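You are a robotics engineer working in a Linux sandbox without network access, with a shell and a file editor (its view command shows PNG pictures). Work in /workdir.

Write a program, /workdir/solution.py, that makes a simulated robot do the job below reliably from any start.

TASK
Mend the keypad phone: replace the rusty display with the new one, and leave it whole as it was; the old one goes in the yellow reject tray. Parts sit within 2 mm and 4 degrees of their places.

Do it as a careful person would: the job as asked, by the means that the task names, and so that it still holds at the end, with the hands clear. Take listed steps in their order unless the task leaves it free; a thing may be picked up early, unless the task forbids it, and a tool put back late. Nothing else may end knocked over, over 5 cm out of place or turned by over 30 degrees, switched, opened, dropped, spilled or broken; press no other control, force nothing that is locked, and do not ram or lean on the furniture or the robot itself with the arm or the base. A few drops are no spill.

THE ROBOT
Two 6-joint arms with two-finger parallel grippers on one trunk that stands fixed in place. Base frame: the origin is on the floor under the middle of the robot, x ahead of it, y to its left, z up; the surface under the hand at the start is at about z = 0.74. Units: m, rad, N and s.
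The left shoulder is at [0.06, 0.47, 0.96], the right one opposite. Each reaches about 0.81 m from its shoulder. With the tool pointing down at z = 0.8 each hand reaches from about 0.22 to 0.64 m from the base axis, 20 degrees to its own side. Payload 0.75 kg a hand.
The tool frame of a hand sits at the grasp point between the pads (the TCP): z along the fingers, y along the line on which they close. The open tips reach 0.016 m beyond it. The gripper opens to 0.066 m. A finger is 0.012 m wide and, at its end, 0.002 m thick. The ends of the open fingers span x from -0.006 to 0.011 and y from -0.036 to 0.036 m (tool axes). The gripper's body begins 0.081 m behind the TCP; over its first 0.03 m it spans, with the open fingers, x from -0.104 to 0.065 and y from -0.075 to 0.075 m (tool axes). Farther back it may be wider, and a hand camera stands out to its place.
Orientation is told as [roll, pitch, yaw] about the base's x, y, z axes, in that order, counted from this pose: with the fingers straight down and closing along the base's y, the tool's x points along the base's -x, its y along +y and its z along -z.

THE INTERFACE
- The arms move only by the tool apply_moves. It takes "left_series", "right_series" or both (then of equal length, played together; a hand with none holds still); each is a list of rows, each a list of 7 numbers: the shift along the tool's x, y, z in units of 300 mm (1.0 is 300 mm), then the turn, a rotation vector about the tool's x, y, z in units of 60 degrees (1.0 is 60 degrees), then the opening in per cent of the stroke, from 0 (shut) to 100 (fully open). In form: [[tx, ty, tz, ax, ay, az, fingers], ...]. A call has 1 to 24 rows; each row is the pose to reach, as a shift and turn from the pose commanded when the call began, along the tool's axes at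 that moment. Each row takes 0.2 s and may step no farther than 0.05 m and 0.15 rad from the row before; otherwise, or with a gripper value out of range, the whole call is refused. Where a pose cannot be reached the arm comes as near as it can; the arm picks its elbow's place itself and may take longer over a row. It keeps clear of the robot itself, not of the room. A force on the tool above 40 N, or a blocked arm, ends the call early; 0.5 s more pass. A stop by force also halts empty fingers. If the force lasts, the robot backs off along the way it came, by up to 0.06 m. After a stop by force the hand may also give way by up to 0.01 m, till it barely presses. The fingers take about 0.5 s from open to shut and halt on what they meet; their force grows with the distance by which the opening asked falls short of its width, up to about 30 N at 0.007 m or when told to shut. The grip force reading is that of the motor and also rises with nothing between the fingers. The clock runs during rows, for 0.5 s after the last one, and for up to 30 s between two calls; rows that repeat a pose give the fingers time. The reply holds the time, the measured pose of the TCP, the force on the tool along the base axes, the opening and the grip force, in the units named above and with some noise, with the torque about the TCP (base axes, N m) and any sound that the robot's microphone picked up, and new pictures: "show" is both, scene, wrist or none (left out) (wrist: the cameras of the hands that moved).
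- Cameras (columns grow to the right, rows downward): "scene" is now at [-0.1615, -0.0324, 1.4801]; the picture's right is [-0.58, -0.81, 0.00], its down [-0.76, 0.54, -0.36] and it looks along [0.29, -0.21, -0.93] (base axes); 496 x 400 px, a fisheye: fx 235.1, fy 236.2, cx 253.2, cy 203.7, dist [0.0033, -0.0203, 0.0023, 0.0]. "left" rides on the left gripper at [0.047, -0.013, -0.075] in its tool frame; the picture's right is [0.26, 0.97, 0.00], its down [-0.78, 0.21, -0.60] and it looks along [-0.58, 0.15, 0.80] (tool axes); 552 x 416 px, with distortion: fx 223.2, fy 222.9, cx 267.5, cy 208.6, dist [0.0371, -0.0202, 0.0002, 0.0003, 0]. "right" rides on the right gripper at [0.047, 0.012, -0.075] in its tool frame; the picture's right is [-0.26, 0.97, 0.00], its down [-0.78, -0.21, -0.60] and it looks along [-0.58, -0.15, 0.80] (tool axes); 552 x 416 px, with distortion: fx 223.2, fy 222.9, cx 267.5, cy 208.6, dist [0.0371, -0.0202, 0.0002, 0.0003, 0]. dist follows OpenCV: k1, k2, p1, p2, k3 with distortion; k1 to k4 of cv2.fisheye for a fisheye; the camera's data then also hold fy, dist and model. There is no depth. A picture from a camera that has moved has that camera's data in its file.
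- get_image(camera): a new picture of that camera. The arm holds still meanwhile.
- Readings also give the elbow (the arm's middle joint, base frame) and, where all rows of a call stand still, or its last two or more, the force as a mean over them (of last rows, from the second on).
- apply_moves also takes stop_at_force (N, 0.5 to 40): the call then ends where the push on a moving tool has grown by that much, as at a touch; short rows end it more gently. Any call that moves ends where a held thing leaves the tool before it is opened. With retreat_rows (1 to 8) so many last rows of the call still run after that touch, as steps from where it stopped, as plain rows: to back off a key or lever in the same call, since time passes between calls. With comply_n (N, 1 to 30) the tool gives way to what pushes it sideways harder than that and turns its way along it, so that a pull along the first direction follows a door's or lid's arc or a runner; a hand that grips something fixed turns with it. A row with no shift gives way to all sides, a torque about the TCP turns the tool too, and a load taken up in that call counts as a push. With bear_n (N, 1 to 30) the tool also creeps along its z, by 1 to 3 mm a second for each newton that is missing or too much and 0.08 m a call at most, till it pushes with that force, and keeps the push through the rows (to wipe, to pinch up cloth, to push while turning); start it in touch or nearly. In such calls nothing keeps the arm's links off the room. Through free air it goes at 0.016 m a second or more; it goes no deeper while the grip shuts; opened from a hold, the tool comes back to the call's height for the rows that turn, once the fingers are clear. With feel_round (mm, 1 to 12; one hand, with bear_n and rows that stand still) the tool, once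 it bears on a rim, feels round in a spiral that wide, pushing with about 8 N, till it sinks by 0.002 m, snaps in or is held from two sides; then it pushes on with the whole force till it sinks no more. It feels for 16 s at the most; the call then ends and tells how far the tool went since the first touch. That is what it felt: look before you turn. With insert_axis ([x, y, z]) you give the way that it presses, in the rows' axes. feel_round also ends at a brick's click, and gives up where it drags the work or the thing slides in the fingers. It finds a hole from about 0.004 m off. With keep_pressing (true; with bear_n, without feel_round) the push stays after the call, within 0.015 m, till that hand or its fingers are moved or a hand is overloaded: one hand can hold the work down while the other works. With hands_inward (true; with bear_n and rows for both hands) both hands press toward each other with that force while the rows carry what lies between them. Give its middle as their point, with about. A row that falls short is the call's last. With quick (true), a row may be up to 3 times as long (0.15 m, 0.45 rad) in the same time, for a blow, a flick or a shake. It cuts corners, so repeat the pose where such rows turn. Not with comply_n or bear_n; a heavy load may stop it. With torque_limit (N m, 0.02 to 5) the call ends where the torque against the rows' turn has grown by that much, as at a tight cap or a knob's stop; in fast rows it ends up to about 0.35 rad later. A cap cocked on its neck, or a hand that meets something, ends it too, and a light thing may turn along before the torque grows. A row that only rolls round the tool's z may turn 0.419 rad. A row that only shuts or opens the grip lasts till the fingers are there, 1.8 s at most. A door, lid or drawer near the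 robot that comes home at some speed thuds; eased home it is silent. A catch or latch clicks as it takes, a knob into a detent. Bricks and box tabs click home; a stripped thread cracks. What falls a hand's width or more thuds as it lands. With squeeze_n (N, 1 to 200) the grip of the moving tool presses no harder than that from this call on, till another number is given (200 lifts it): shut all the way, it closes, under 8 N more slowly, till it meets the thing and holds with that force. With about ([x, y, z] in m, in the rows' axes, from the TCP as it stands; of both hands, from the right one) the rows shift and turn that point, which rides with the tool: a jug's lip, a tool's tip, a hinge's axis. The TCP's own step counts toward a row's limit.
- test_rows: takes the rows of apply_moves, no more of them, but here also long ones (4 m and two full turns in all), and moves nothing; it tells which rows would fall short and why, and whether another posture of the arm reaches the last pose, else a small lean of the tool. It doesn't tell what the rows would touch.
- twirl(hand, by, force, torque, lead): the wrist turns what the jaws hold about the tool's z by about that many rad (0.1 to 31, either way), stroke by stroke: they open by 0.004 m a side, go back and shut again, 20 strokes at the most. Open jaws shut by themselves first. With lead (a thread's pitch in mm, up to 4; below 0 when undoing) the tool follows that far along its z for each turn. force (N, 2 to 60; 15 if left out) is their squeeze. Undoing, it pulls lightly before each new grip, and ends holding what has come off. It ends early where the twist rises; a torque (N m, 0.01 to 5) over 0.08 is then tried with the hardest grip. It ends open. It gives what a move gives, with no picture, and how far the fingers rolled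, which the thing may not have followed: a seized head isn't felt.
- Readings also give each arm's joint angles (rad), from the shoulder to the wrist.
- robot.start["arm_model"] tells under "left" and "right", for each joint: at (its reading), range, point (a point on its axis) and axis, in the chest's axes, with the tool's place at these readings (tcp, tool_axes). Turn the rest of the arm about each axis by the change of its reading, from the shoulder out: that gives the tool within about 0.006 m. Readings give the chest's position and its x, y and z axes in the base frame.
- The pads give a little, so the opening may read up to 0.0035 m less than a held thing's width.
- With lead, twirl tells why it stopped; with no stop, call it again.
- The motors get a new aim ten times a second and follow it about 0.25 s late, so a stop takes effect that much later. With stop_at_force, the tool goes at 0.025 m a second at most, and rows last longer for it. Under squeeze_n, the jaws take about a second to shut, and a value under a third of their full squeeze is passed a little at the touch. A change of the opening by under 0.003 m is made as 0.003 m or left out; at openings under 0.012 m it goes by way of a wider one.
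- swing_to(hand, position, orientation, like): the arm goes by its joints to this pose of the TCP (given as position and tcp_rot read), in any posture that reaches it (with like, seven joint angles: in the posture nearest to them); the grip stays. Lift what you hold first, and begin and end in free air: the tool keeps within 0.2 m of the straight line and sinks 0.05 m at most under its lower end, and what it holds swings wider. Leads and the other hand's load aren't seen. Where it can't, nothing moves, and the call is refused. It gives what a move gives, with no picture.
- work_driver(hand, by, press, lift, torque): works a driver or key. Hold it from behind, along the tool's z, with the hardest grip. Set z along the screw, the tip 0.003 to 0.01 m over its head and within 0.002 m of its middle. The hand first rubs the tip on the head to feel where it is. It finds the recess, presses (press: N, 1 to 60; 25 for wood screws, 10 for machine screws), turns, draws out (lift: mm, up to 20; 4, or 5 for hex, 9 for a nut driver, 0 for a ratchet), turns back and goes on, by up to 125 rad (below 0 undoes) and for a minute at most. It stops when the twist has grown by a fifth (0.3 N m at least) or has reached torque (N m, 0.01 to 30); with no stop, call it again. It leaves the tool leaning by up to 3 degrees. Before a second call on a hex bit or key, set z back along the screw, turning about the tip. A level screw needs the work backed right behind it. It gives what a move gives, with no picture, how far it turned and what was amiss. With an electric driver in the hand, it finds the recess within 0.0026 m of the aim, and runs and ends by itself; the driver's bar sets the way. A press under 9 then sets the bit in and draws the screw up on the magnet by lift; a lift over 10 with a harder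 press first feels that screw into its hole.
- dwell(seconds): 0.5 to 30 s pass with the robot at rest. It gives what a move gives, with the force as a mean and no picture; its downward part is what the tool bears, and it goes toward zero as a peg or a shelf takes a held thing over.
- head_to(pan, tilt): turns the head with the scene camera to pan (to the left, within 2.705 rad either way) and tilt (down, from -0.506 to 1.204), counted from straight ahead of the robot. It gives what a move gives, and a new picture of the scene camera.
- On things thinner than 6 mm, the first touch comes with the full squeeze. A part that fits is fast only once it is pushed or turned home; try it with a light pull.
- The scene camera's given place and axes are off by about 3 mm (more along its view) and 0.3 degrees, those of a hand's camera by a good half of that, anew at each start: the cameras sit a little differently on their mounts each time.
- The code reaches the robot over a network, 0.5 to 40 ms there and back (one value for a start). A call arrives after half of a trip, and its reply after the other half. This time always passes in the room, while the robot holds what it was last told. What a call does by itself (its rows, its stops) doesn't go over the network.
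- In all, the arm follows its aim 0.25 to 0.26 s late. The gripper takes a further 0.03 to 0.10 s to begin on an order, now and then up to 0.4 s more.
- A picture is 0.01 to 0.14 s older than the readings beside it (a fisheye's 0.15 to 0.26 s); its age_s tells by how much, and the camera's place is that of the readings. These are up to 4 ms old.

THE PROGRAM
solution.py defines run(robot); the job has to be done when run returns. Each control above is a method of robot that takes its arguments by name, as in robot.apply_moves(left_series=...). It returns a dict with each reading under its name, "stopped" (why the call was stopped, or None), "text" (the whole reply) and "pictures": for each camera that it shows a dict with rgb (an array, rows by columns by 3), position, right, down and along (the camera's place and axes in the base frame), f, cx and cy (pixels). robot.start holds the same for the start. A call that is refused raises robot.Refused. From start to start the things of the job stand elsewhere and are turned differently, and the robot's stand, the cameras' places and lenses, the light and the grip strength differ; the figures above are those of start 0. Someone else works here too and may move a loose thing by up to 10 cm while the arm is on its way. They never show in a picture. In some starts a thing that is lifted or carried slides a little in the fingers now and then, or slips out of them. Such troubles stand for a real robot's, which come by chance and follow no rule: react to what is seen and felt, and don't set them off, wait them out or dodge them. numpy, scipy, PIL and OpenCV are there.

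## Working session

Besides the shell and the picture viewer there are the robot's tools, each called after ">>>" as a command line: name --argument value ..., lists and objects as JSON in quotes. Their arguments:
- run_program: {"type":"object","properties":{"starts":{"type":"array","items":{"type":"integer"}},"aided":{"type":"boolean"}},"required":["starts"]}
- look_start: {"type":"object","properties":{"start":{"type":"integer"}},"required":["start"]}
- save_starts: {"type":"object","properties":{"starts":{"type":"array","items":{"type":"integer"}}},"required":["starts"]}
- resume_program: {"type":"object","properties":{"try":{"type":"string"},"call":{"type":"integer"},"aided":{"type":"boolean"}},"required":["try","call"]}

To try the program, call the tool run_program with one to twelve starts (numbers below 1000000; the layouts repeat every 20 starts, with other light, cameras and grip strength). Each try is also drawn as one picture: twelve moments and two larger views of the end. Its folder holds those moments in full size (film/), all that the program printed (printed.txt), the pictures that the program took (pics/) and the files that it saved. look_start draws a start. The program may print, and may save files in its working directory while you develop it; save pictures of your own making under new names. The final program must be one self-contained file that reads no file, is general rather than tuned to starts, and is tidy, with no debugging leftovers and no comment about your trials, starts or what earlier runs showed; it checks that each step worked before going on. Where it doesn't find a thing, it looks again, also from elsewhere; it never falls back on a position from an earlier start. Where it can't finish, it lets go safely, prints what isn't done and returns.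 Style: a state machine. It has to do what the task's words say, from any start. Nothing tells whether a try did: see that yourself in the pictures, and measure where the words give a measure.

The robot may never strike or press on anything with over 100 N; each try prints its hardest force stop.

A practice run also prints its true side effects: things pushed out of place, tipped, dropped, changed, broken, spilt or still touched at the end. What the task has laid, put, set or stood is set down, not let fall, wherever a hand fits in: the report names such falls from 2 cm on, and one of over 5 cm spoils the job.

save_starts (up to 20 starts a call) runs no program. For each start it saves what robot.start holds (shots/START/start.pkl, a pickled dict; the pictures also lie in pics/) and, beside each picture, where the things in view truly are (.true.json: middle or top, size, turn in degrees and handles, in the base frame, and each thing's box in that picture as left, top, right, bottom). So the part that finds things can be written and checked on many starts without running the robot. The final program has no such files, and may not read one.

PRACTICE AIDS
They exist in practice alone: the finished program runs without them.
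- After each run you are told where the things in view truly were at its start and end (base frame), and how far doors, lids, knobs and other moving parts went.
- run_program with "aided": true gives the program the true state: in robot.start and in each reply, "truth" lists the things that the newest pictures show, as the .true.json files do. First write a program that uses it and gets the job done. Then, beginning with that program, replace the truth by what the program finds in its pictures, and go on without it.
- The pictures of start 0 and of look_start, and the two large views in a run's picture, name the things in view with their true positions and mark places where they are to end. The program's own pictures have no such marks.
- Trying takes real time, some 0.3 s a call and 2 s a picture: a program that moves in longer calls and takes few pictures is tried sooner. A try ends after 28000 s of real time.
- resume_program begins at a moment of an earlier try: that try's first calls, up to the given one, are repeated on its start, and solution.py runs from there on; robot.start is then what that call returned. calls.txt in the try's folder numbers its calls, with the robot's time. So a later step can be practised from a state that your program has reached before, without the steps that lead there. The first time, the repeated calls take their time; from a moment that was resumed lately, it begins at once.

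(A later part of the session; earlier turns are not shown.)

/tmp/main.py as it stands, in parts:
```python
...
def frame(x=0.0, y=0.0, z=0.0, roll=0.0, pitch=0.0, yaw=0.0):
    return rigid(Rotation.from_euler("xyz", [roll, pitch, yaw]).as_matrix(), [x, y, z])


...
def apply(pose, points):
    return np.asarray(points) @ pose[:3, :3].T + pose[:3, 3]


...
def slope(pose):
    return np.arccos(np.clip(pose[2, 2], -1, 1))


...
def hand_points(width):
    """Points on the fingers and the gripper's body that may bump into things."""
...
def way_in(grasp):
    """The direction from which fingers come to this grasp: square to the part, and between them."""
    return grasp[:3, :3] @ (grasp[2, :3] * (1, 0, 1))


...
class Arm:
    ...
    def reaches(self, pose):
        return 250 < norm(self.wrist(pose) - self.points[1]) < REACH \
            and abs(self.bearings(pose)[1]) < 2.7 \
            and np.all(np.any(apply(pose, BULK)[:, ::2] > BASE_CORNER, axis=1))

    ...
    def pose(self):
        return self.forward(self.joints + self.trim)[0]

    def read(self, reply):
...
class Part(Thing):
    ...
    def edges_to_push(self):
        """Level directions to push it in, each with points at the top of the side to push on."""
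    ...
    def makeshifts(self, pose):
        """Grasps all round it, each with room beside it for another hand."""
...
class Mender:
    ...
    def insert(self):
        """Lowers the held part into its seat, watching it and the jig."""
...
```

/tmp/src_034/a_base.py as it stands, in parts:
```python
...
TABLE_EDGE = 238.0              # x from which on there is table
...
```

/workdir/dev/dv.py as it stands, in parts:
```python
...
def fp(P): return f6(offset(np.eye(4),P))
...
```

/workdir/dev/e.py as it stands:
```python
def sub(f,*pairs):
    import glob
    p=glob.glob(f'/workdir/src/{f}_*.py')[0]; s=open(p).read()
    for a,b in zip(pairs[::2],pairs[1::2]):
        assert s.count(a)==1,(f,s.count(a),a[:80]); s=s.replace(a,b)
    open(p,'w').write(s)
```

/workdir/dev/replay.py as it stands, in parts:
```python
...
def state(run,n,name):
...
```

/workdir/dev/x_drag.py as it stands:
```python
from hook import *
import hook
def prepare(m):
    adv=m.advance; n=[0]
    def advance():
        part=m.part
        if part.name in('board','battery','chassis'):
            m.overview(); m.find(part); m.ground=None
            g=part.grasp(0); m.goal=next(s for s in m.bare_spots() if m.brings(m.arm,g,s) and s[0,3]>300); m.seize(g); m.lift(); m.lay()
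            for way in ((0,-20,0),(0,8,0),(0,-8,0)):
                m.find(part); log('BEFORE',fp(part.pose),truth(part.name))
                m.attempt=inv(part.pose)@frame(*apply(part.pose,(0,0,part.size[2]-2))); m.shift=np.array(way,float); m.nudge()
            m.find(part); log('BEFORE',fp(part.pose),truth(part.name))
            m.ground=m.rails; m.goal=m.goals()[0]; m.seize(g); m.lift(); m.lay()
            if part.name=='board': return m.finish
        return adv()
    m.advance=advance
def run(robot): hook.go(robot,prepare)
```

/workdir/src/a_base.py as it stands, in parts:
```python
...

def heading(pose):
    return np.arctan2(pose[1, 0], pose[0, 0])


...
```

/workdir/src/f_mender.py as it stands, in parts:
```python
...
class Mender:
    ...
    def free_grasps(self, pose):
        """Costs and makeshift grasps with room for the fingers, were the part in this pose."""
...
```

```bash
cd /workdir; sed -n 1,345p src/f_mender.py
```

```text
# ---------------------------------------------------------------- the job

TRAVEL = TABLE + 85             # the empty fingers clear everything at this height
LEANS = sorted(np.arange(-0.3, 0.46, 0.05), key=lambda lean: abs(lean - 0.01))
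EASY_LEAN = 0.22                # a part is rather handed on than gripped with more lean
MEETING = frame(350, 0, 930)    # where one hand takes a part from the other
WORK = frame(400, -100, TABLE)  # the middle of the work area, till the jig is found
MAP, MAP_SIZE, MAP_CELL = frame(350, 0, TABLE), 60, 4
TRIES = 20                      # grasps and troubles that one move may take


class Mender:
    """The state machine. Each state is a method that returns the next state."""

    def __init__(self, robot):
        self.robot, self.sounds = robot, []
        self.arms = [Arm(robot, side, self.sounds) for side in ("right", "left")]
        self.jig, self.rails, self.tray = (
            Thing("jig", JIG), Thing("rails", RAILS), Thing("reject tray", TRAY))
        self.stack = [
            Part("cover", (COVER, COVER_OVER), (116, 50, 15.5), seat=(0, 29.7), hold=(-18, 5),
                 play=11, guide=12, slot=(0, -81), snaps=True),
            Part("battery", (BATTERY, BATTERY_OVER), (53, 34, 5), seat=(-16.05, 37.7),
                 hold=(0, 1.8), play=8, slot=(0, -21)),
            Part("chassis", (CHASSIS, CHASSIS_OVER), (112, 46, 5), seat=(0, 32.7),
                 hold=(-12, 1.5), play=9, guide=5, slot=(0, 35), snaps=True),
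            Part("board", (BOARD, BOARD_OVER), (108, 42, 3), seat=(0, 33), hold=(-1, -1.8),
                 play=6, guide=4.5, slot=(0, 95))]
        old, new = Display("rusty display", True), Display("new display", False)
        self.parts = [*self.stack, old, new]
        self.moves = [*((part, self.rails) for part in self.stack), (old, self.tray),
                      *((part, self.jig) for part in [new, *self.stack[::-1]])]
        self.inside = {*self.stack, old}
        self.arm = None         # the arm that is out over the table
        self.span = STROKE      # how wide the part is between its fingers
        self.grip = None        # the held part's pose in the hand
        self.origin = None      # the pose in which the held part lay
        self.goal = None        # the pose in which the held part is to end
        self.ground = None      # what it is to lie in or on; None for the table
        self.room = None        # map of the free table, as the head's camera last showed it
        self.tries = 0          # spent on the present move
        self.attempt = None     # the hand's pose in the part's frame for a makeshift grasp or push
        self.shift = None       # of that push
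        self.sprung = False     # a catch of the phone was heard to give
        self.failures = []      # poses of the hand that were tried since a part last came up

    @property
    def part(self):
        return self.moves[0][0]

    @property
    def place(self):
        return self.moves[0][1]

    def run(self):
        state = self.survey
        while state:
            try:
                state = state()
            except (Trouble, self.robot.Refused) as trouble:
                print(f"{self.part.name} to {self.place.name}: {trouble}")
                self.tries += 1
                state = self.recover if self.tries <= TRIES + 2 else self.finish

    # -- states

    def survey(self):
        """Finds the phone."""
        for arm in self.arms:
            arm.find_fingers()
            self.park(arm)
        cover = self.stack[0]
        self.find(cover)
        self.jig.pose = cover.pose @ inv(cover.seat)
        self.find(self.jig)
        for part in self.inside:
            part.pose = self.jig.pose @ part.seat
        return self.look

    def look(self):
        """Sees where the part is, and so what is left to do with it."""
        part, place = self.part, self.place
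        if place.lost:
            self.find(place)
        self.find(part)
        if norm((part.pose - place.pose)[:2, 3]) < 60:
            self.watch(place, radius=110)
        arrived = self.arrived()
        if arrived and (place is not self.jig or not part.snaps or self.snapped()):
            return self.advance
        self.tries += 1
        if self.tries > TRIES:
            return self.finish
        if arrived:
            return self.press
        self.origin = flat(part.pose, part.pose[2, 3])
        return self.pick if self.handy() else self.salvage

    def advance(self):
        part, place = self.moves.pop(0)
        if place is self.jig:
            self.inside.add(part)
        self.tries = 0
        return self.look if self.moves else self.finish

    def pick(self):
        """Takes the part up by its usual grasp."""
        part = self.part
        self.seize(self.plan())
        self.lift()
        if self.ground is not self.jig:
            return self.lay
        ready = part.well_held(inv(self.grip)) and not self.sprung
        return self.insert if ready else self.put_aside

    def salvage(self):
        """Looks round a part that lies badly, and chooses how to get at it."""
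        if self.rails.lost:
            self.find(self.rails)
            self.find(self.part)
        part, view = self.part, self.arm.view()
        for thing in (self.jig, self.rails, self.tray, *self.parts):
            if thing is not part and thing not in self.inside and not thing.lost \
                    and norm((thing.pose - part.pose)[:2, 3]) < 60 + thing.extent:
                self.follow(view, thing, 60)
        if self.handy():
            return self.pick
        ways = [(cost, self.rescue, grasp, None) for cost, grasp in self.free_grasps(part.pose)]
        if min([np.inf] + [way[0] + self.dislike(way[2]) for way in ways]) > 4:
            ways += [(cost, self.nudge, start, shift) for cost, start, shift in self.free_pushes()]
        if not self.wrong_side_up() and slope(part.pose) < 0.3:
            ways.append((12, self.pick, part.grasp(0), None))
        if not ways:
            raise Trouble("there is no room to grip or push it")
        _, state, self.attempt, self.shift = min(ways, key=lambda way: way[0] + self.dislike(way[2]))
        return state

    def rescue(self):
        """Takes the part up by a makeshift grasp."""
        self.seize(self.attempt)
        self.lift()
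        return self.turn_over if self.wrong_side_up() else self.put_aside

    def nudge(self):
        """Pushes the part with the shut fingers to where there is more room."""
        arm, part, length = self.arm, self.part, norm(self.shift)
        self.failures.append(part.pose @ self.attempt)
        arm.set_opening(0)
        self.travel(frame(z=45) @ part.pose @ self.attempt)
        part.track(arm.view(), [])
        self.touch_down(part.pose @ self.attempt, 1)
        arm.push(0)
        start, way = frame(z=0.4) @ arm.pose, self.shift / length
        for done in np.linspace(0, length, int(length / 8) + 2)[1:]:
            arm.move(frame(*done * way) @ start, pace=4)
            start = frame(z=0.8 * (arm.force[2] > 4)) @ start
            if norm((frame(*done * way) @ start - arm.pose)[:2, 3]) > 7:
                break
        arm.move(frame(*-4 * way) @ arm.pose, frame(z=50) @ arm.pose, pace=6)
        part.pose = frame(*max(done - 12, 0) * way) @ part.pose
        return self.look

    def turn_over(self):
        """Hands an overturned part to the other hand, which so gets it upright."""
        giver, part, grip = self.arm, self.part, self.grip
        taker = self.arms[giver is self.arms[0]]
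        hand = frame(yaw=quarters(heading(grip))) @ inv(grip)
        held = MEETING @ frame(roll=(np.arcsin(hand[1, 2]) - giver.sign * np.pi) / 2)
        giver.move(frame(z=MEETING[2, 3] - giver.pose[2, 3]) @ giver.pose, giver.waiting, held @ hand)
        facing = held @ frame(z=part.size[2], roll=np.pi)
        beside = 0 if abs(hand[0, 3]) > 18 else hand[0, 3] - np.copysign(18, hand[0, 3])
        self.arm, self.grip = taker, None
        part.roll_over()
        try:
            taker.set_opening(STROKE)
            taker.move(taker.waiting, facing @ part.stance)
            floors = [(part.body, facing @ frame(z=z), LEVEL) for z in (-15, 0, 15)]
            if not part.search(taker.view(), facing, [], attitudes=[floors]):
                raise Trouble("the other hand's camera does not show it")
            yaw = quarters(heading(inv(part.pose) @ facing))
            self.seize(part.grasp(0.15, beside, part.hold[1], yaw=yaw))
        except Trouble:
            self.arm, self.grip = giver, grip
            part.roll_over()
            raise
        finally:
            idle = taker if self.arm is giver else giver
            idle.set_opening(STROKE)
            idle.move(idle.pose @ frame(z=70), idle.waiting)
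            self.park(idle)
            self.arm.move(self.arm.waiting)
        return self.put_aside

    def put_aside(self):
        """Chooses where to lay a part that is not held well enough for the phone."""
        part, goals = self.part, self.goals()
        ways = [(self.tray, goal) for goal in goals if self.place is self.tray and not self.tray.lost]
        if part.slot is not None and not self.rails.lost and self.roomy(self.rails.pose @ part.slot):
            ways.append((self.rails, self.rails.pose @ part.slot))
        spots = self.bare_spots()
        spots = chain((spot for spot in spots if self.transfer(spot, goals)), spots, [self.origin])
        for self.ground, self.goal in chain(ways, ((None, spot) for spot in spots)):
            if self.brings(self.arm, inv(self.grip), self.goal):
                return self.lay
        raise Trouble("there is no free place to lay it")

    def lay(self):
        """Sets the held part down on the rails, in the tray or on the table."""
        self.carry(self.goal)
        if self.ground:
            spot = inv(self.ground.pose) @ self.goal
            self.watch(self.ground, radius=110)
            self.goal = flat(self.ground.pose @ spot, self.goal[2, 3])
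        self.touch_down(self.goal @ inv(self.grip))
        self.release()
        return self.refasten if self.sprung else self.look

    def insert(self):
        """Lowers the held part into its seat, watching it and the jig."""
        self.carry(self.jig.pose @ self.part.seat)
        for _ in range(4):
            self.hover(self.part.guide + 4)
            if self.glide():
                self.release()
                return self.look
            self.lift()
        raise Trouble("it does not sink into its seat")

    def press(self):
        """Pushes the seated part home; if it does not snap in, it is seated anew."""
        return self.look if any(self.push_home(self.part, x) for x in (0, -35, 12)) else self.pick

    def refasten(self):
        """Pushes home what is in the phone already."""
        self.sprung = False
        top = next(part for part in self.stack if part in self.inside)
        self.find(top)
        self.push_home(top, -top.seat[0, 3])
        self.sounds.clear()
        return self.look

    def recover(self):
        """Gets the hand clear; a part that it still holds is first put down."""
        if self.grip is not None and self.holds():
            self.lift()
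            self.arm.swing(self.arm.pose)
            return self.put_aside
        if self.arm:
            self.release()
            self.arm.swing(self.arm.pose)
        if self.tries > TRIES:
            return self.finish
        return self.survey if self.jig.sighting is None else self.look

    def finish(self):
        """Lets go, takes the hands away and tells what is left."""
        try:
            if self.grip is not None:
                height = (self.arm.pose @ self.grip)[2, 3]
                self.touch_down(frame(z=min(self.part.clear - height, 0)) @ self.arm.pose, 65)
                self.release()
            for arm in self.arms:
                self.park(arm)
        except (Trouble, self.robot.Refused) as trouble:
            print(f"the hands are not clear: {trouble}")
        for part, place in self.moves:
            print(f"not done: {part.name} to {place.name}")

    # -- judging and planning

    def holds(self):
        return abs(self.arm.width - self.span + 1.1) < 2.5

    def snapped(self):
        return self.sounds[-1:] == ["snap"]

    def arrived(self):
        part, place = self.part, self.place
        if place is self.tray:
            where = inv(place.pose) @ part.pose
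            return np.all(np.abs(where[:3, 3]) < (26, 36, 10)) and slope(where) < 0.2
        if part.overturned:
            return False
        aside, above = part.misfit(self.goals()[0])
        if place is self.rails:
            return aside < 11 and above < 6
        return aside < part.leeway and above < part.leeway + 0.2

    def wrong_side_up(self):
        return self.part.overturned and self.place is not self.tray

    def handy(self):
        """Whether the part lies so that its usual grasp is worth a try."""
        part = self.part
        return not self.wrong_side_up() and slope(part.pose) < 0.15 \
            and self.dislike(part.grasp(0)) < 3 and self.roomy(part.pose)

    def roomy(self, pose):
        """Whether there is room for the usual grasp, were the part in this pose."""
        part = self.part
        points = apply(part.grasp(0), hand_points(part.size[1] + part.play))
        points[:, 2] = np.maximum(points[:, 2], 1)
        return self.gaps(apply(pose, points), pose).min() > -2.5

    def dislike(self, attempt):
        """What it costs that attempts like this one have failed."""
        misses = [offset(other, self.part.pose @ attempt) for other in self.failures]
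        return sum(2 * np.exp(-norm(miss / np.repeat([20, 0.5], 3)) ** 2) for miss in misses)

    def gaps(self, points, pose):
        """How far these points are over all that is round the part, were it in this pose."""
        floor = min(apply(pose, self.part.corners)[:, 2].min(), TABLE + 2)
        solids = [(thing.body.solids, thing.pose)
                  for thing in (self.jig, self.rails, self.tray) if not thing.lost]
        solids += self.part_solids(but=self.part)
        return np.min([points[..., 2] - floor, *(relief(*solid, points) for solid in solids)], 0)

    def goals(self):
        """The poses in which the part may end."""
        if self.place is self.tray:
            return [flat(self.tray.pose, TABLE + 4) @ frame(yaw=yaw)
                    for yaw in sorted(np.arange(-1.6, 1.7, 0.4), key=abs)]
        return [self.place.pose @ (self.part.seat if self.place is self.jig else self.part.slot)]

    def brings(self, arm, grasp, pose):
        """Whether the arm reaches the part with this grasp, lying in this pose and lifted over it."""
        return all(arm.reaches(flat(pose, z) @ grasp) for z in (pose[2, 3], self.part.clear))

    def transfer(self, source, goals, most=1.0):
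        """An arm, a grasp and a goal with which the part gets there in one go, or None."""
        for lean, arm in product([lean for lean in LEANS if abs(lean) < most], self.arms):
            grasp = self.part.grasp(lean)
            if self.brings(arm, grasp, source):
                for goal in goals:
                    if self.brings(arm, grasp, goal):
                        return arm, grasp, goal
        return None

    def plan(self):
        """Chooses arm, goal and grasp; where no arm reaches both ends, the goal is on the table."""
        part, goals = self.part, self.goals()
        for most in (EASY_LEAN, 1.0):
            self.ground, way = self.place, self.transfer(part.pose, goals, most)
```

```bash
cd /workdir; sed -n 346,700p src/f_mender.py; cat dev/use.sh dev/build.py dev/e.py
```

```text
            if way is None:
                self.overview()
                spots = [spot for spot in self.bare_spots() if self.transfer(spot, goals, most)]
                self.ground, way = None, self.transfer(part.pose, spots, most)
            if way:
                break
        else:
            raise Trouble("no arm reaches")
        arm, grasp, self.goal = way
        if arm is not self.arm and not self.inspect(arm, part, part.pose):
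            raise Trouble("the other hand's camera does not show it")
        return grasp

    def bare_spots(self):
        """Poses in which the part would lie on free table, the roomiest and straightest first."""
        length, width, _ = self.part.size
        spots = np.array(list(product(range(-100, 120, 12), range(-156, 157, 12),
                                      np.arange(-5, 7) * np.pi / 6)))
        run = (length - width) / 2 * np.c_[np.cos(spots[:, 2]), np.sin(spots[:, 2])]
        cells = np.rint([(spots[:, :2] + end * run) / MAP_CELL for end in (-1, 0, 1)]).astype(int)
        room = self.room[cells[..., 0] + MAP_SIZE, cells[..., 1] + MAP_SIZE].min(axis=0) - width / 2
        order = np.argsort(6 * np.abs(spots[:, 2]) - np.minimum(room, 35))
        return [MAP @ frame(x, y, yaw=yaw) for x, y, yaw in spots[order[room[order] > 2]][:900]]

    def free_grasps(self, pose):
        """Costs and makeshift grasps with room for the fingers, were the part in this pose."""
        part, found = self.part, []
        for grasp in part.makeshifts(pose):
            hand, span, bite = pose @ grasp, part.span(grasp), part.bite(grasp)
            if slope(hand) > 0.6 or not self.arm.reaches(hand):
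                continue
            rises = np.arange(0, bite - 0.7, 0.6)[:, None, None] * way_in(grasp)
            points = apply(grasp, np.r_[hand_points(span), hand_points(span + part.play + 1)])
            for rise in rises[self.gaps(apply(pose, points + rises), pose).min(axis=1) > 0][:1, 0]:
                cost = 7 / min(bite - norm(rise), 4) ** 2 + 2 * slope(hand) + 2 * slope(grasp)
                cost += 0.3 * abs(heading(hand)) + 0.15 * abs(heading(grasp)) + norm(grasp[:2, 3]) / 30
                found.append((cost, frame(*rise) @ grasp))
        return found

    def free_pushes(self):
        """Costs, first poses and shifts of the shut fingers for pushing the part."""
        part, found, fingertips = self.part, [], hand_points(0)
        under = apply(part.pose, np.array(list(product(*[np.linspace(-0.45, 0.45, 7)] * 2, (0,)))) * part.size)
        standing, snug = slope(part.pose) > 1.1, min(self.gaps(under, part.pose).min(), 0)
        for (way, edges), length in product(part.edges_to_push(), (8, *range(20, 161, 20))):
            end, track = frame(*length * way) @ part.pose, np.linspace(0, 1, 12)[:, None, None] * way
            if end[0, 3] < TABLE_EDGE + 25 or apply(end, part.corners)[:, 0].max() > self.jig.pose[0, 3] + 118 \
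                    or self.gaps(under + length * track, end).min() < snug - 1.5:
                continue
            if standing and abs(way @ part.pose[:3, 2]) > 0.7:
                gain = 3 + abs(length - 40) / 10 + 3 * ((way @ part.pose[:3, 2] > 0) != part.overturned)
            else:
                gain = min([14] + [cost for cost, _ in self.free_grasps(end)])
            for (aside, edge), roll, lean in product(zip(PUSH_POINTS, edges), (0, -0.3, 0.3), (0, 0.25, 0.45, -0.3)):
                for depth in (7, 5, 3.5, 2.5, 1.5, 0.7):
                    start = frame(*(edge - 12 * way - (0, 0, depth)), roll, -lean)
                    gaps = self.gaps(apply(start, fingertips) + (length + 12) * track, part.pose)
                    if gaps.min() > 0 and all(self.arm.reaches(frame(*s * way) @ start) for s in (0, length + 12)):
                        start = frame(z=-2.5 if gaps[0].min() < 2 else 0) @ start
                        cost = gain + 1 + way[0] + length / 80 + 2 / depth + 2 * abs(aside) + 2 * slope(start)
                        found.append((cost, inv(part.pose) @ start, (length + 12) * way))
                        break
        return found

    # -- looking

    def overview(self):
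        """The head camera's view, with the arms out of the way."""
        if self.arm:
            self.park(self.arm)
        picture = self.robot.get_image(camera="scene")["pictures"]["scene"]
        view = View(picture, camera_pose(picture))
        rgb = cv2.GaussianBlur(np.log(view.laid_on(MAP, MAP_SIZE, MAP_CELL)[0] + 20), (0, 0), 1)
        plain = norm(np.gradient(rgb, axis=(0, 1)), axis=(0, 3)) < 0.04
        self.room = MAP_CELL * cv2.distanceTransform(plain.astype(np.uint8), cv2.DIST_L2, 5)
        return view

    def guesses(self, thing):
        """Where to look: where it last was, round there, where the head's camera hints, anywhere."""
        if thing.pose is not None:
            last = thing.pose
            yield last, FOUND
            for aside in ((0, 0, 0), (0, 100, -50), (0, -100, -50), (-60, 0, -50)):
                yield from self.scan(thing, *last[:2, 3], aside)
        view, tried = self.without_others(self.overview(), thing), []
        for _, pose in thing.hints(view, thing.attitudes(WORK)[0], 420, 4, 4):
            if len(tried) < 5 and self.at_work(pose) \
                    and all(norm((pose - other)[:2, 3]) > 40 for other in tried):
                tried.append(pose)
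                yield pose, SURE
        x, y = (WORK if self.jig.lost else self.jig.pose)[:2, 3]
        for ahead, aside in product((0, -110), (0, 150, -150, 280, -280)):
            yield from self.scan(thing, x + ahead, y + aside)

    def at_work(self, pose):
        """Whether a pose is in the work area round the jig; other people's things are beyond."""
        x, y = (pose - (WORK if self.jig.lost else self.jig.pose))[:2, 3]
        return x < 130 and abs(y) < 345

    def scan(self, thing, x, y, aside=(0, 0, 0)):
        """Searches a wide stretch of the table from high up."""
        stances = [frame(*aside) @ frame(x - back, y, TABLE + 150, pitch=-back / 400)
                   for back in (40, 80, 120)]
        for stance, arm in product(stances, self.nearest(stances[0])):
            if arm.reaches(stance):
                view = self.without_others(self.view_from(arm, stance), thing)
                radius = 90 if any(aside) else 140
                if thing.search(view, frame(x, y, TABLE), self.blockers(thing), radius) \
                        and self.at_work(thing.pose):
                    yield thing.pose, SURE
                return

    def nearest(self, pose):
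        """The arms, the one that is best placed for this pose first."""
        return sorted(self.arms, key=lambda arm: arm.distance(pose) - 100 * (arm is self.arm))

    def view_from(self, arm, stance):
        self.take_over(arm)
        self.travel(stance)
        if arm.opening < 40:
            arm.set_opening(STROKE)
        return arm.view()

    def without_others(self, view, thing):
        """The view with the parts hidden that are known to lie elsewhere."""
        for part in self.parts:
            if part is not thing and not part.lost and part not in self.inside:
                view.hide(apply(part.pose, part.body.edges[:, POINT]))
        return view

    def find(self, thing):
        last = thing.pose
        for guess, needed in self.guesses(thing):
            if any(self.inspect(arm, thing, guess) and thing.score > needed for arm in self.nearest(guess)):
                return
        thing.pose, thing.score = last, 0.0
        raise Trouble(f"the {thing.name} is not to be seen")

    def inspect(self, arm, thing, guess):
        """Looks at a place from above; tells whether the thing is there."""
        for _ in range(3):
            level = flat(guess, guess[2, 3])
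            aside = frame(*70 * guess[:2, 2] * (slope(guess) > 1))
            stances = (aside @ level @ frame(yaw=yaw) @ frame(pitch=-lean) @ thing.stance
                       for yaw in (0, np.pi) for lean in LEANS)
            stance = next(filter(arm.reaches, stances), None)
            if stance is None:
                return False
            if not thing.search(self.view_from(arm, stance), guess, self.blockers(thing)):
                return False
            moved, guess = offset(level, flat(thing.pose, level[2, 3])), thing.pose
            if norm(moved[:2]) < 20 and abs(moved[5]) < 0.3:
                break
        if thing is self.jig:
            thing.pose, arm.levelled = arm.level(thing.pose, TABLE), True
        elif not arm.levelled and not thing.handled and thing.score > SURE:
            thing.pose = arm.level(thing.pose, thing.pose[2, 3])
        if not arm.squared and thing in self.parts and thing.score > SURE:
            start, before = arm.pose, thing.pose
            arm.move(frame(y=45 * arm.sign) @ start)
            if not self.follow(arm.view(), thing, 30):
                return False
            thing.pose = arm.square((arm.pose - start)[:3, 3], before, thing.pose)
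        return True

    def part_solids(self, but=None):
        """The solids and poses of the parts whose places are known."""
        return [(part.body.solids, self.jig.pose @ part.seat if part in self.inside else part.pose)
                for part in self.parts
                if part is not but and (part in self.inside or part.pose is not None)]

    def blockers(self, thing):
        """What may hide the jig, the rails or the tray: the parts, with a margin."""
        if isinstance(thing, Part):
            return []
        return [(solids + (-2, 2, -2, 2, 0, 0), pose) for solids, pose in self.part_solids()]

    def follow(self, view, thing, radius):
        blockers = self.blockers(thing)
        return thing.track(view, blockers) or thing.search(view, thing.pose, blockers, radius)

    def watch(self, thing, radius=30):
        """Takes a picture and brings the thing's pose up to date, and that of a held part."""
        view, part = self.arm.view(), self.part
        if self.grip is not None:
            part.pose = self.arm.pose @ self.grip
            if not part.track(view, []) and thing is self.jig:
                raise Trouble("it has shifted in the fingers")
            self.grip = inv(self.arm.pose) @ part.pose
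            if thing is part:
                return
        if not self.follow(view, thing, radius):
            raise Trouble(f"the {thing.name} is not where it was")

    # -- moving

    def park(self, arm):
        if arm is self.arm:
            arm.move(frame(z=max(TRAVEL + 30 - arm.pose[2, 3], 0)) @ arm.pose)
            self.arm = None
        arm.swing(frame(300, 400 * arm.sign, 960))

    def take_over(self, arm):
        if self.arm is not arm:
            if self.arm:
                self.park(self.arm)
            self.arm = arm

    def travel(self, goal):
        """Moves the hand to a pose by a way that clears everything."""
        arm = self.arm
        if norm((goal - arm.pose)[:2, 3]) > 40:
            for pose in (arm.pose, goal):
                if pose[2, 3] < TRAVEL - 10:
                    arm.move(frame(z=TRAVEL - pose[2, 3]) @ pose)
        arm.move(goal)

    def seize(self, grasp):
        """Leads the fingers round the part by sight and shuts them on it."""
        arm, part = self.arm, self.part
        self.span, body, part.handled = part.span(grasp), part.body, True
        self.failures.append(part.pose @ grasp)
        arm.set_opening(self.span + part.play)
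        self.travel(part.pose @ frame(*30 * way_in(grasp)) @ grasp)
        for height in (part.size[2] - grasp[2, 3] + self.span / 2 * abs(grasp[2, 1]) + 7, 3.5):
            self.watch(part)
            if part.body is not body or norm(offset(arm.pose, part.pose @ grasp)[3:]) > 0.3:
                raise Trouble("it lies otherwise than it seemed")
            arm.move(part.pose @ frame(*height * way_in(grasp)) @ grasp, pace=5)
        miss = np.full(6, np.inf)
        for leeway in np.linspace(1.2, 3, 12):
            self.watch(part)
            before, miss = miss, offset(part.pose @ grasp, arm.pose)
            if norm(miss[:3] / [1.5, 0.8, 0.5]) < leeway or arm.force[2] > 5:
                break
            stalled = miss[2] > 0.5 and abs(miss[2] - before[2]) < 0.15
            (arm.move if stalled else arm.steer)(part.pose @ grasp)
        reached = grasp @ frame(miss[0], 0, miss[2], pitch=miss[4])
        if part.bite(reached) < 0.4:
            raise Trouble("the fingers do not get round it")
        arm.set_opening(0)
        if not self.holds():
            raise Trouble("the fingers did not close on it")
        self.grip = inv(reached)
        self.watch(part)
        self.inside.discard(part)
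        if "pop" in self.sounds and self.place is self.jig:
            self.sprung = any(other.snaps for other in self.inside)
        self.sounds.clear()

    def lift(self):
        """Draws the held part up out of whatever holds it, and out from under the phone."""
        arm, start = self.arm, self.arm.pose
        _, y, z = (inv(self.jig.pose) @ start @ self.grip)[:3, 3]
        away = frame(*self.jig.pose[:3, 1] * np.sign(y) * (12 if abs(y) < 70 and z < 22 else 0))
        arm.move(frame(z=5) @ start, pace=2)
        for force in (5, 8, 12, 16, 22):
            if arm.pose[2, 3] > start[2, 3] + 1.5:
                break
            arm.push(force)
        else:
            raise Trouble("it does not come off")
        arm.move(away @ arm.pose, away @ frame(z=self.part.guide + 8) @ start, pace=3)
        self.failures.clear()

    def carry(self, goal):
        """Brings the held part over a goal, low but clear of everything."""
        for pose in (self.arm.pose @ self.grip, goal):
            self.arm.move(flat(pose, self.part.clear) @ inv(self.grip), pace=15)

    def touch_down(self, pose, depth=14):
        """Lowers the hand to about this pose, till it bears on something."""
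        arm = self.arm
        arm.move(frame(z=9) @ pose, pace=6)
        for height in np.arange(7, -depth, -1.5):
            arm.steer(frame(z=height) @ pose)
            if arm.force[2] > 4 or arm.pose[2, 3] > pose[2, 3] + height + 2.5:
                break

    def seat_miss(self):
        """Looks, and tells how far the held part is off its seat."""
        self.watch(self.jig)
        return offset(self.jig.pose @ self.part.seat, self.part.pose)

    def over_seat(self, height):
        return self.jig.pose @ self.part.seat @ frame(z=height) @ inv(self.grip)

    def hover(self, height):
        """Brings the held part square over its seat."""
        self.seat_miss()
        for _ in range(6):
            self.arm.move(self.over_seat(height + 6), self.over_seat(height), pace=3.5)
            miss = self.seat_miss() - [0, 0, height, 0, 0, 0]
            if np.all(np.abs(miss) < [1.2, 1.2, 1.5, 0.015, 0.015, 0.005]):
                break

    def glide(self):
        """Steers the held part down while it is square; tells whether it sank onto its seat."""
        arm, part = self.arm, self.part
        miss = self.seat_miss()
        height = miss[2]
        for _ in range(40):
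            square = norm(miss[:2]) < 0.6 or miss[2] < 0.7 * part.sunk
            height = min(height, miss[2] + 0.5) - 1.3 if square else miss[2] - 0.3
            arm.steer(self.over_seat(height))
            miss = self.seat_miss()
            if arm.force[2] > 5 or height < min(miss[2] - 3, 0):
                break
        if miss[2] > part.sunk + 1.5:
            return False
        arm.push(-4)
        self.watch(self.jig)
        aside, above = part.misfit(self.jig.pose @ part.seat)
        return aside < part.leeway and above < part.sunk

    def push_home(self, part, x):
        """Presses on a part in the phone with the shut fingertips; tells whether it snapped in."""
        arm = self.arm
        spots = [frame(x, 0, part.size[2], pitch=-lean) for lean in LEANS]
        spot = next((spot for spot in spots if arm.reaches(part.pose @ spot)), spots[0])
        arm.set_opening(0)
        self.travel(frame(z=20) @ part.pose @ spot)
        self.watch(part)
        self.touch_down(part.pose @ spot)
        for force in (10, 14, 18, 22, 26):
            if not self.snapped():
                arm.push(-force)
        arm.move(frame(z=20) @ arm.pose, pace=6)
        return self.snapped()

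    def release(self):
        """Opens the fingers and takes them up and away."""
        arm, part = self.arm, self.part
        if self.grip is not None:
            part.pose, self.grip = arm.pose @ self.grip, None
        arm.set_opening(self.span + part.play)
        arm.move(frame(z=25) @ arm.pose, pace=6)


def run(robot):
    Mender(robot).run()
#!/bin/sh
# use.sh plain | log | drop "args"
cd /workdir
case $1 in
plain) python3 -c "import sys; sys.path.insert(0,'dev'); import build; open('solution.py','w').write(build.source())";;
log) printf "import sys; sys.path.insert(0,'/workdir/dev')\nimport hook\ndef run(robot): hook.go(robot)\n" > solution.py;;
drop) printf "import sys; sys.path.insert(0,'/workdir/dev')\nimport hook,drop\ndef run(robot): hook.go(robot,lambda m: drop.prepare(m,$2))\n" > solution.py;;
esac
import glob
def source(): return ''.join(open(f).read() for f in sorted(glob.glob('/workdir/src/[a-z]_*.py')))
def module():
    import types,sys
    open('/tmp/main.py','w').write(source())
    m=types.ModuleType('main'); m.__file__='/tmp/main.py'; sys.modules['main']=m; exec(compile(source(),'/tmp/main.py','exec'),m.__dict__); return m
def sub(f,*pairs):
    import glob
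    p=glob.glob(f'/workdir/src/{f}_*.py')[0]; s=open(p).read()
    for a,b in zip(pairs[::2],pairs[1::2]):
        assert s.count(a)==1,(f,s.count(a),a[:80]); s=s.replace(a,b)
    open(p,'w').write(s)
```

```bash
cd /workdir; cat solution.py; cat dev/drop.py dev/hook.py; ls runs | tail -12; cat /tmp/p.py; cat dev/sm.py
```

```text
import sys; sys.path.insert(0,'/workdir/dev')
from x_drag import run
"""practice only: lets the carried part fall at random places, to exercise the recovery"""
from hook import *
def prepare(m,seed=0,chance=1.0,only=None):
    rng=np.random.default_rng(seed+int(1e4*abs(sum(m.robot.start['left_position']))+1e4*abs(m.robot.start['right_tcp_rot'][0])))
    carry=m.carry; done=set()
    def carry2(goal):
        key=m.moves[0]; a=flat(m.arm.pose@m.grip,m.part.clear); b=flat(goal,m.part.clear); J=m.jig.pose[:2,3]
        da,db=norm(a[:2,3]-J),norm(b[:2,3]-J)
        if key not in done and min(da,db)<30:
            done.add(key)
            if rng.random()<chance and (not only or m.part.name in only):
                e=error(a,b); ss=np.linspace(0,1,400); d=np.abs(a[1,3]+ss*e[1]-J[1])
                want=rng.uniform(0,90) if rng.random()<.8 else rng.uniform(0,d.max())
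                s=ss[np.argmin(np.abs(d-want))]
                p=frame(*(a[:3,3]+s*e[:3]),yaw=heading(a)+s*e[5])
                m.arm.move(a@inv(m.grip),pace=15); m.arm.move(p@inv(m.grip),pace=15)
                m.arm.set_opening(m.span+m.part.play)
                log('DROP',m.part.name,f'{(m.arm.pose@m.grip)[1,3]-J[1]:.0f}')
                m.arm.width=0
                raise Trouble('let fall')
        carry(goal)
    m.carry=carry2
"""wraps the built program with logging"""
from dv import *
import time,os,traceback
LOG=[]; MOT=[]; REC=[]; S={}
def log(*a): LOG.append(' '.join(str(x) for x in a))
def truth(name):
    key={'cover':'battery cover','battery':'blue battery','chassis':'inner chassis','board':'phone board','jig':'front shell','reject tray':'yellow reject tray'}.get(name,name)
    for t in S.get('truth') or []:
        if t['name']==key or (name=='board' and 'circuit' in t['name']): return f" T{np.round(1000*np.array(t['centre'][:2])).astype(int)} z{t['foot_top_z'][0]*1000:.0f} y{t['yaw']+90:.0f} t{t['tilt']}"
    return ''
class Rob:
    def __init__(s,r): s.r=r; s.start=r.start; s.Refused=r.Refused; s.n=0; s.pics=0
    def __getattr__(s,k):
        def f(**kw):
            s.n+=1; s.pics+=k=='get_image'; rep=getattr(s.r,k)(**kw)
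            if rep.get('truth') is not None and k=='get_image': S['truth']=rep['truth']
            for l in rep.get('text','').split('\n'):
                if l.startswith('heard'): log('   ##',l)
            if rep.get('stopped'): log('   ## STOP',rep['stopped'][:150])
            return rep
        return f
def wrap(cls,name,after=None,before=None):
    f=getattr(cls,name)
    def g(self,*a,**k):
        if before: before(self,*a,**k)
        r=f(self,*a,**k)
        if after: after(self,r,*a,**k)
        return r
    g.__name__=name; setattr(cls,name,g)
def took(t,ok,view,fits):
    if not fits: log(f"    #{S['r'].n} {t.name} NO 0/0 n0{truth(t.name)}"); fits=[Fit(t.body,t.pose if t.pose is not None else LEVEL,t.cov,0,0,0)]; return REC.append(dict(n=S['r'].n,k=S['r'].pics,name=t.name,ok=False,body=Shape(*t.body),pose=fits[0].pose,cov=t.cov,score=0,cam=view.pose,pic={k:v for k,v in view.picture.items() if k!='rgb'},blockers=[],hand=S['m'].arm.pose,width=S['m'].arm.width,side=S['m'].arm.side,state=S.get('state'),held=False,truth=S.get('truth')))
    b=next(f for f in fits if f.pose is t.pose) if ok else min(fits,key=lambda f:f.count*(.6-f.score)-1e3*(f.count>24)); m=S['m']
    log(f"    #{S['r'].n} {t.name}{'^' if isinstance(t,Part) and b.body is t.faces[1] else ''} {'ok' if ok else 'NO'} {b.score:.2f}/{b.count}/{b.firm:.1f} n{len(fits)} {fp(b.pose)}{truth(t.name)}")
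    REC.append(dict(n=S['r'].n,k=S['r'].pics,name=t.name,ok=ok,body=Shape(*b.body),pose=b.pose,cov=b.cov,score=b.score,cam=view.pose,pic={k:v for k,v in view.picture.items() if k!='rgb'},blockers=m.blockers(t),hand=m.arm.pose,width=m.arm.width,side=m.arm.side,state=S.get('state'),held=m.grip is not None,truth=S.get('truth')))
wrap(Thing,'take',took)
def st(n):
    def f(m,*a): S['state']=n; log(f"#{S['r'].n} == {n}",*( (m.part.name,'>',m.place.name) if m.moves else ()))
    return f
for n in ('survey','look','pick','lay','insert','press','recover','finish','salvage','rescue','nudge','turn_over','put_aside','refasten'):
    if hasattr(Mender,n): wrap(Mender,n,before=st(n))
for n in ('hover','glide','lift','release','feel','touch_down'):
    if hasattr(Mender,n): wrap(Mender,n,before=lambda m,*a,n=n: log('  --',n))
wrap(Mender,'seat_miss',lambda m,r: log('  miss',f6(r)))
wrap(Arm,'view',lambda a,v: S.update(view=v))
def seen(a,o):
    m=S['m']
    if o==0 and S['state']=='pick' and m.part in m.inside:
        ft=S['view'].fit(JIG,m.part.pose@inv(m.part.seat),spread(2,.02),m.blockers(m.jig)); log('  seen',m.part.name,'pick',f6(offset(ft.pose@m.part.seat,m.part.pose)),f'{ft.score:.2f}')
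wrap(Arm,'set_opening',before=seen)
wrap(Mender,'arrived',lambda m,r: m.place is m.jig and norm((m.part.pose-m.jig.pose)[:2,3])<60 and log('  seen',m.part.name,'look',f6(offset(m.jig.pose@m.part.seat,m.part.pose)),np.array(m.part.misfit(m.jig.pose@m.part.seat)),r))
wrap(Arm,'send',lambda a,r,q,**k: MOT.append((a.side,np.array(q),a.joints.copy(),a.force,sys._getframe(2).f_code.co_name)))
wrap(Mender,'plan',lambda m,r: log('  plan',m.arm.side,f'{slope(r):.2f}','relay' if m.ground is None else '',fp(m.goal)))
def moved(n):
    return lambda a,r,*g,**k: log(f'  {n}',f6(error(g[-1],a.pose)),'f',a.force)
wrap(Arm,'move',moved('move')); wrap(Arm,'steer',moved('steer'))
wrap(Arm,'push',lambda a,r,x,**k: x and log('  push',f'[{x}]',fp(a.pose),'f',a.force))
wrap(Arm,'set_opening',lambda a,r,o: log(f'  open {o} -> {a.width:.1f}',fp(a.pose),'f',a.force))
wrap(Arm,'square',lambda a,r,run,b,s: log('  square',a.side,fp(s),'->',fp(r),'trim',(a.trim*1000).round(0)))
wrap(Arm,'level',lambda a,r,p,h: log('  level',a.side,f6(error(p,r)),'trim',(a.trim*1000).round(0)))
def go(robot,prepare=None):
    S['r']=r=Rob(robot); t=time.time()
    try:
        S['m']=m=Mender(r)
        M.print=lambda *a: log('PRINT',*a)
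        if prepare: prepare(m)
        m.run()
    except Exception: log(traceback.format_exc()); print(traceback.format_exc()[-700:])
    finally:
        open('log.txt','w').write('\n'.join(LOG)+'\n'); pickle.dump(MOT,open('mot.pkl','wb')); pickle.dump(REC,open('rec.pkl','wb'))
wrap(Mender,'free_grasps',lambda m,r,p: p is m.part.pose and log('  grasps',len(r),*[f'{c:.1f} b{m.part.bite(g):.1f} '+fp(g) for c,g in sorted(r,key=lambda e:e[0])[:2]]))
wrap(Mender,'free_pushes',lambda m,r: log('  pushes',len(r),*[f'{c:.1f} {fp(g)} {s.round()}' for c,g,s in sorted(r,key=lambda e:e[0])[:2]]))
wrap(Mender,'put_aside',lambda m,r: log('  aside',m.ground and m.ground.name,fp(m.goal)))
036_start9
037_start8
038_start8
039_start8
040_start11
040_start15
040_start17
040_start2
040_start5
040_start8
041_start5
042_start5
import sys; sys.path.insert(0,'/workdir/dev')
from replay import *
for run,n in (('40_5',748),('36_2',748)):
    m=state(run,n,'board'); p=m.part
    for dy in (0,4,8,12,20):
        end=frame(*dy*p.pose[:3,1])@p.pose
        under=apply(end,np.array(list(product(*[np.linspace(-0.45, 0.45, 7)] * 2, (0,))))*p.size)
        print(dy,m.gaps(under,end).min().round(1),min([14]+[c for c,_ in m.free_grasps(end)]),m.roomy(end),end=' | ')
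    print(fp(inv(m.rails.pose)@p.pose))
"""one-line-per-start summary of a run"""
import sys,glob,re
for d in sorted([d for r in sys.argv[1:] for d in glob.glob(f'/workdir/runs/{int(r):03d}_*')],key=lambda d:(d.split('/')[-1][:3],int(d.split('start')[1]))):
    L=open(d+'/log.txt').read().split('\n'); out=[]; last=None; drop=None
    for l in L:
        s=l.strip()
        if '== ' in l:
            w=s.split(); k=w[2]
            if w[3:]!=last and w[3:]: out.append(' '+w[3][:3]+':'); last=w[3:]
            if k in('lay','insert','press','pick','rescue','nudge','turn_over','refasten'): out.append({'lay':'L','insert':'I','press':'P','pick':'','rescue':'S','nudge':'N','turn_over':'T','refasten':'F'}[k])
            elif k=='finish': out.append(f' END{w[0]} ')
            if k=='recover' and out[-1][-1]=='>': out.append(w[0])
        elif s.startswith('DROP'): drop=' '.join(s.split()[1:-1]); out.append(f'[d{s.split()[-1]}')
        elif drop and re.match(r'#\d+ '+drop,s):
            t=re.search(r' t(\d+)$',s); z=re.search(r' z(\d+)',s); out.append(f" t{t.group(1) if t else '?'} z{int(z.group(1))-740 if z else '?'}{'^' if '^' in s else ''}{' NO' if ' NO ' in s else ''}]"); drop=None
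        elif s=='-- glide': out.append('g')
        elif s.startswith('## heard') and 'thud' in s: out.append('(thud)')
        elif s.startswith('PRINT') and 'let fall' not in s:
            m=s.split(': ',1)[1]; out.append('!' if s.startswith('PRINT not done') else '<SLIP>' if 'left the tool' in m else '<FORCE>' if 'force on' in m else '<'+m.replace('the ','')[:34]+'>')
        elif s.startswith('Traceback'): out.append(' TRACEBACK')
    print(d.split('/')[-1].replace('start',''),''.join(out))
```

```bash
cd /workdir; cp -r src /tmp/src_042; awk 'length>100{print FILENAME":"FNR": "length}' src/*.py; dev/use.sh plain; python3 -m pyflakes solution.py; python3 -m pycodestyle --max-line-length=100 solution.py | head; python3 - <<'E'
import ast,re,collections
s=open('/workdir/solution.py').read(); t=ast.parse(s)
names=set()
for n in ast.walk(t):
    if isinstance(n,(ast.FunctionDef,ast.ClassDef)): names.add(n.name)
    if isinstance(n,ast.Name) and isinstance(n.ctx,ast.Store): names.add(n.id)
    if isinstance(n,ast.Attribute) and isinstance(n.ctx,ast.Store): names.add(n.attr)
    if isinstance(n,ast.arg): names.add(n.arg)
loads=collections.Counter()
for n in ast.walk(t):
    if isinstance(n,ast.Name) and isinstance(n.ctx,ast.Load): loads[n.id]+=1
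    if isinstance(n,ast.Attribute) and isinstance(n.ctx,ast.Load): loads[n.attr]+=1
print([n for n in names if not loads[n]])
E
```

```text
src/b_shapes.py:135: 104
src/d_arm.py:165: 101
src/e_things.py:123: 103
src/e_things.py:145: 103
src/e_things.py:173: 103
src/f_mender.py:137: 101
src/f_mender.py:171: 102
src/f_mender.py:199: 102
src/f_mender.py:200: 101
src/f_mender.py:328: 102
src/f_mender.py:381: 103
src/f_mender.py:388: 111
src/f_mender.py:391: 101
src/f_mender.py:392: 112
src/f_mender.py:396: 104
src/f_mender.py:399: 117
src/f_mender.py:403: 115
src/f_mender.py:405: 110
src/f_mender.py:424: 101
src/f_mender.py:479: 108
['_']
python3.13: No module named pyflakes
python3.13: No module named pycodestyle
```

```bash
cd /workdir/dev; cat replay.py; python3 - <<'E'
from e import sub
s=open('/workdir/src/f_mender.py').read()
a=s.index('    def free_grasps(self, pose):'); b=s.index('    # -- looking')
new='''    def free_grasps(self, pose):
        """Costs and makeshift grasps with room for the fingers, were the part in this pose."""
        part, found = self.part, []
        for grasp in part.makeshifts(pose):
            hand, span, bite = pose @ grasp, part.span(grasp), part.bite(grasp)
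            if slope(hand) > 0.6 or not self.arm.reaches(hand):
                continue
            rises = np.outer(np.arange(0, bite - 0.7, 0.6), way_in(grasp))
            points = apply(grasp, np.r_[hand_points(span), hand_points(span + part.play + 1)])
            free = rises[self.gaps(apply(pose, points + rises[:, None]), pose).min(axis=1) > 0]
            if len(free):
                shallow = 7 / min(bite - norm(free[0]), 4) ** 2
                tilted = 2 * slope(hand) + 2 * slope(grasp)
                turned = 0.3 * abs(heading(hand)) + 0.15 * abs(heading(grasp))
                cost = shallow + tilted + turned + norm(grasp[:2, 3]) / 30
                found.append((cost, frame(*free[0]) @ grasp))
        return found

    def free_pushes(self):
        """Costs, first poses and shifts of the shut fingers for pushing the part.

        Where it cannot slide, a short push beside its middle may still turn it.
        """
        part, found = self.part, []
        for (way, spots), length in product(part.edges_to_push(), PUSH_LENGTHS):
            end, blocked = frame(*length * way) @ part.pose, not self.slides(length * way)
            beyond = apply(end, part.corners)[:, 0].max() - self.jig.pose[0, 3]
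            if end[0, 3] < TABLE_EDGE + 25 or beyond > 118 or (blocked and length > RUN_UP):
                continue
            outlook = self.outlook(way, length) + 1 + way[0] + length / 80 + 3 * blocked
            shift = (RUN_UP + length) * way
            for aside, spot in zip(PUSH_POINTS, spots):
                if aside or not blocked:
                    found += [(outlook + cost + 2 * abs(aside), inv(part.pose) @ start, shift)
                              for cost, start in self.push_starts(spot - RUN_UP * way, shift)]
        return found

    def slides(self, shift):
        """Whether nothing stands in the part's way, were it shifted so."""
        part, across = self.part, np.linspace(-0.45, 0.45, 7)
        under = apply(part.pose, np.array(list(product(across, across, (0,)))) * part.size)
        snug = min(self.gaps(under, part.pose).min(), 0)
        return self.gaps(swept(under, shift), frame(*shift) @ part.pose).min() > snug - 1.5

    def outlook(self, way, length):
        """The cost of gripping the part after a push; one that stands on edge is to topple."""
        part = self.part
        facing = way @ part.pose[:3, 2]
        if slope(part.pose) > 1.1 and abs(facing) > 0.7:
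            return 3 + abs(length - 40) / 10 + 3 * ((facing > 0) != part.overturned)
        grasps = self.free_grasps(frame(*length * way) @ part.pose)
        return min([14] + [cost for cost, _ in grasps])

    def push_starts(self, spot, shift):
        """Costs and poses under a spot from which the shut fingers are free to shift so."""
        fingertips = hand_points(0)
        for roll, lean in product((0, -0.3, 0.3), (0, 0.25, 0.45, -0.3)):
            for depth in (7, 5, 3.5, 2.5, 1.5, 0.7):
                start = frame(*(spot - (0, 0, depth)), roll, -lean)
                gaps = self.gaps(swept(apply(start, fingertips), shift), self.part.pose)
                if gaps.min() > 0 and all(map(self.arm.reaches, (start, frame(*shift) @ start))):
                    grounded = frame(z=-2.5 if gaps[0].min() < 2 else 0) @ start
                    yield 2 / depth + 2 * slope(start), grounded
                    break

'''
open('/workdir/src/f_mender.py','w').write(s[:a]+new+s[b:])
sub('a','''def heading(pose):''','''def swept(points, shift):
    """The points at a dozen places along a shift."""
    return points + np.linspace(0, 1, 12)[:, None, None] * shift


def heading(pose):''')
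sub('f','''TRIES = 20 ''','''PUSH_LENGTHS = (8, *range(20, 161, 20))
RUN_UP = 12                     # a push begins so far from the part
TRIES = 20 ''',
'max(done - 12, 0)','max(done - RUN_UP, 0)')
E
python3 replay.py 40_5:748:board 36_2:748:board
```

```text
"""rebuilds the planner's state at a recorded moment"""
from hook import *
import ov
def state(run,n,name):
    R=[e for e in ov.recs(run) if e['n']<=n and e['ok']]; m=Mender(Fake(int(run.split('_')[1])%20)); S['m']=m; S['r']=Rob(m.robot); m.arm=m.arms[R[-1]['side']=='left']
    for t in (m.jig,m.rails,m.tray,*m.parts):
        for e in R:
            if e['name']==t.name:
                t.pose,t.score,t.cov=e['pose'],e['score'],e['cov']; t.sighting=inv(e['cam'])@e['pose']
                if isinstance(t,Part): t.body=t.faces[len(e['body'].edges)!=len(t.faces[0].edges)]
    part=[p for p in m.parts if p.name==name][0]
    part.handled=True; m.moves=m.moves[[p for p,_ in m.moves].index(part):]
    m.inside={p for p in m.parts[:5] if p is not part and (p.pose is None or norm((p.pose-m.jig.pose)[:2,3])<30)}
    return m
if __name__=='__main__':
    for a in sys.argv[1:]:
        run,n,name=a.split(':'); m=state(run,int(n),name); t=time.time(); LOG.clear()
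        e=[e for e in ov.recs(run) if e['n']<=int(n) and e['name']==name][-1]; m.part.search(ov.viewof(run,e),e['pose'],[])
        print(a,'^'*m.part.overturned,f'{m.part.score:.2f}',f6(offset(m.jig.pose,m.part.pose)),'handy',m.handy()); LOG.clear(); m.free_grasps(m.part.pose); m.free_pushes(); print('\n'.join(LOG),f'{time.time()-t:.1f}s')
40_5:748:board  1.00 [-114.74 -69.40 1.93 | 8 1 127] handy False
  grasps 17 13.3 b0.8 [-30.00 0.00 0.30 | 0 0 3142] 13.5 b0.8 [-36.00 0.00 0.30 | 0 0 3142]
  pushes 4 14.6 [65.97 -0.03 -2.96 | -6 4 -109] [-20.  -2.  -0.] 15.6 [65.97 -10.53 -2.96 | -6 4 -109] [-20.  -2.  -0.] 2.9s
36_2:748:board  1.00 [-102.00 -73.99 -0.35 | 8 -5 111] handy False
  grasps 4 14.9 b0.8 [-48.00 0.00 1.46 | 0 250 0] 15.8 b1.0 [-48.00 0.00 2.55 | 0 500 0]
  pushes 39 15.4 [65.95 -0.06 -2.99 | -10 7 -99] [-20.  -2.  -0.] 15.6 [65.95 -0.06 -2.99 | -10 7 -99] [-32.  -3.  -0.] 5.7s
```

```bash
cd /workdir/dev; cat > /tmp/q.py <<'E'
import sys; sys.path.insert(0,'/workdir/dev')
from replay import *
for run,n in (('40_5',748),('36_2',748)):
    m=state(run,n,'board'); p=m.part
    print(run,'board in rails',fp(inv(m.rails.pose)@p.pose),'in jig',fp(inv(m.jig.pose)@p.pose))
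    for way,spots in p.edges_to_push():
        L=8
        print(way.round(2),'slides',m.slides(L*way),'outlook',round(m.outlook(way,L),1),[ (a,len(list(m.push_starts(s-RUN_UP*way,(RUN_UP+L)*way)))) for a,s in zip(PUSH_POINTS,spots)])
E
python3 /tmp/q.py; python3 ov.py x 40_5:748 36_2:748
```

```text
40_5 board in rails [-53.26 149.77 -1.99 | 5 -11 24] in jig [-114.76 -69.40 1.93 | 9 0 127]
[-0.99 -0.11 -0.  ] slides True outlook 13.1 [(0, 1), (-0.5, 1), (0.5, 1), (-0.85, 1), (0.85, 0)]
[0.99 0.11 0.  ] slides True outlook 13.5 [(0, 0), (-0.5, 0), (0.5, 0), (-0.85, 0), (0.85, 0)]
[ 0.11 -0.99 -0.  ] slides False outlook 13.3 [(0, 9), (-0.5, 0), (0.5, 0), (-0.85, 0), (0.85, 0)]
[-0.11  0.99  0.  ] slides False outlook 0.9 [(0, 0), (-0.5, 0), (0.5, 0), (-0.85, 0), (0.85, 0)]
36_2 board in rails [-37.08 149.66 -4.06 | 4 -16 -22] in jig [-102.02 -73.99 -0.27 | 8 -4 111]
[-1.  -0.1 -0. ] slides True outlook 14 [(0, 4), (-0.5, 4), (0.5, 5), (-0.85, 1), (0.85, 4)]
[1.  0.1 0. ] slides True outlook 14 [(0, 0), (-0.5, 0), (0.5, 0), (-0.85, 0), (0.85, 0)]
[ 0.1 -1.  -0. ] slides False outlook 14 [(0, 4), (-0.5, 1), (0.5, 0), (-0.85, 0), (0.85, 0)]
[-0.1  1.   0. ] slides False outlook 0.9 [(0, 0), (-0.5, 0), (0.5, 0), (-0.85, 0), (0.85, 0)]
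```

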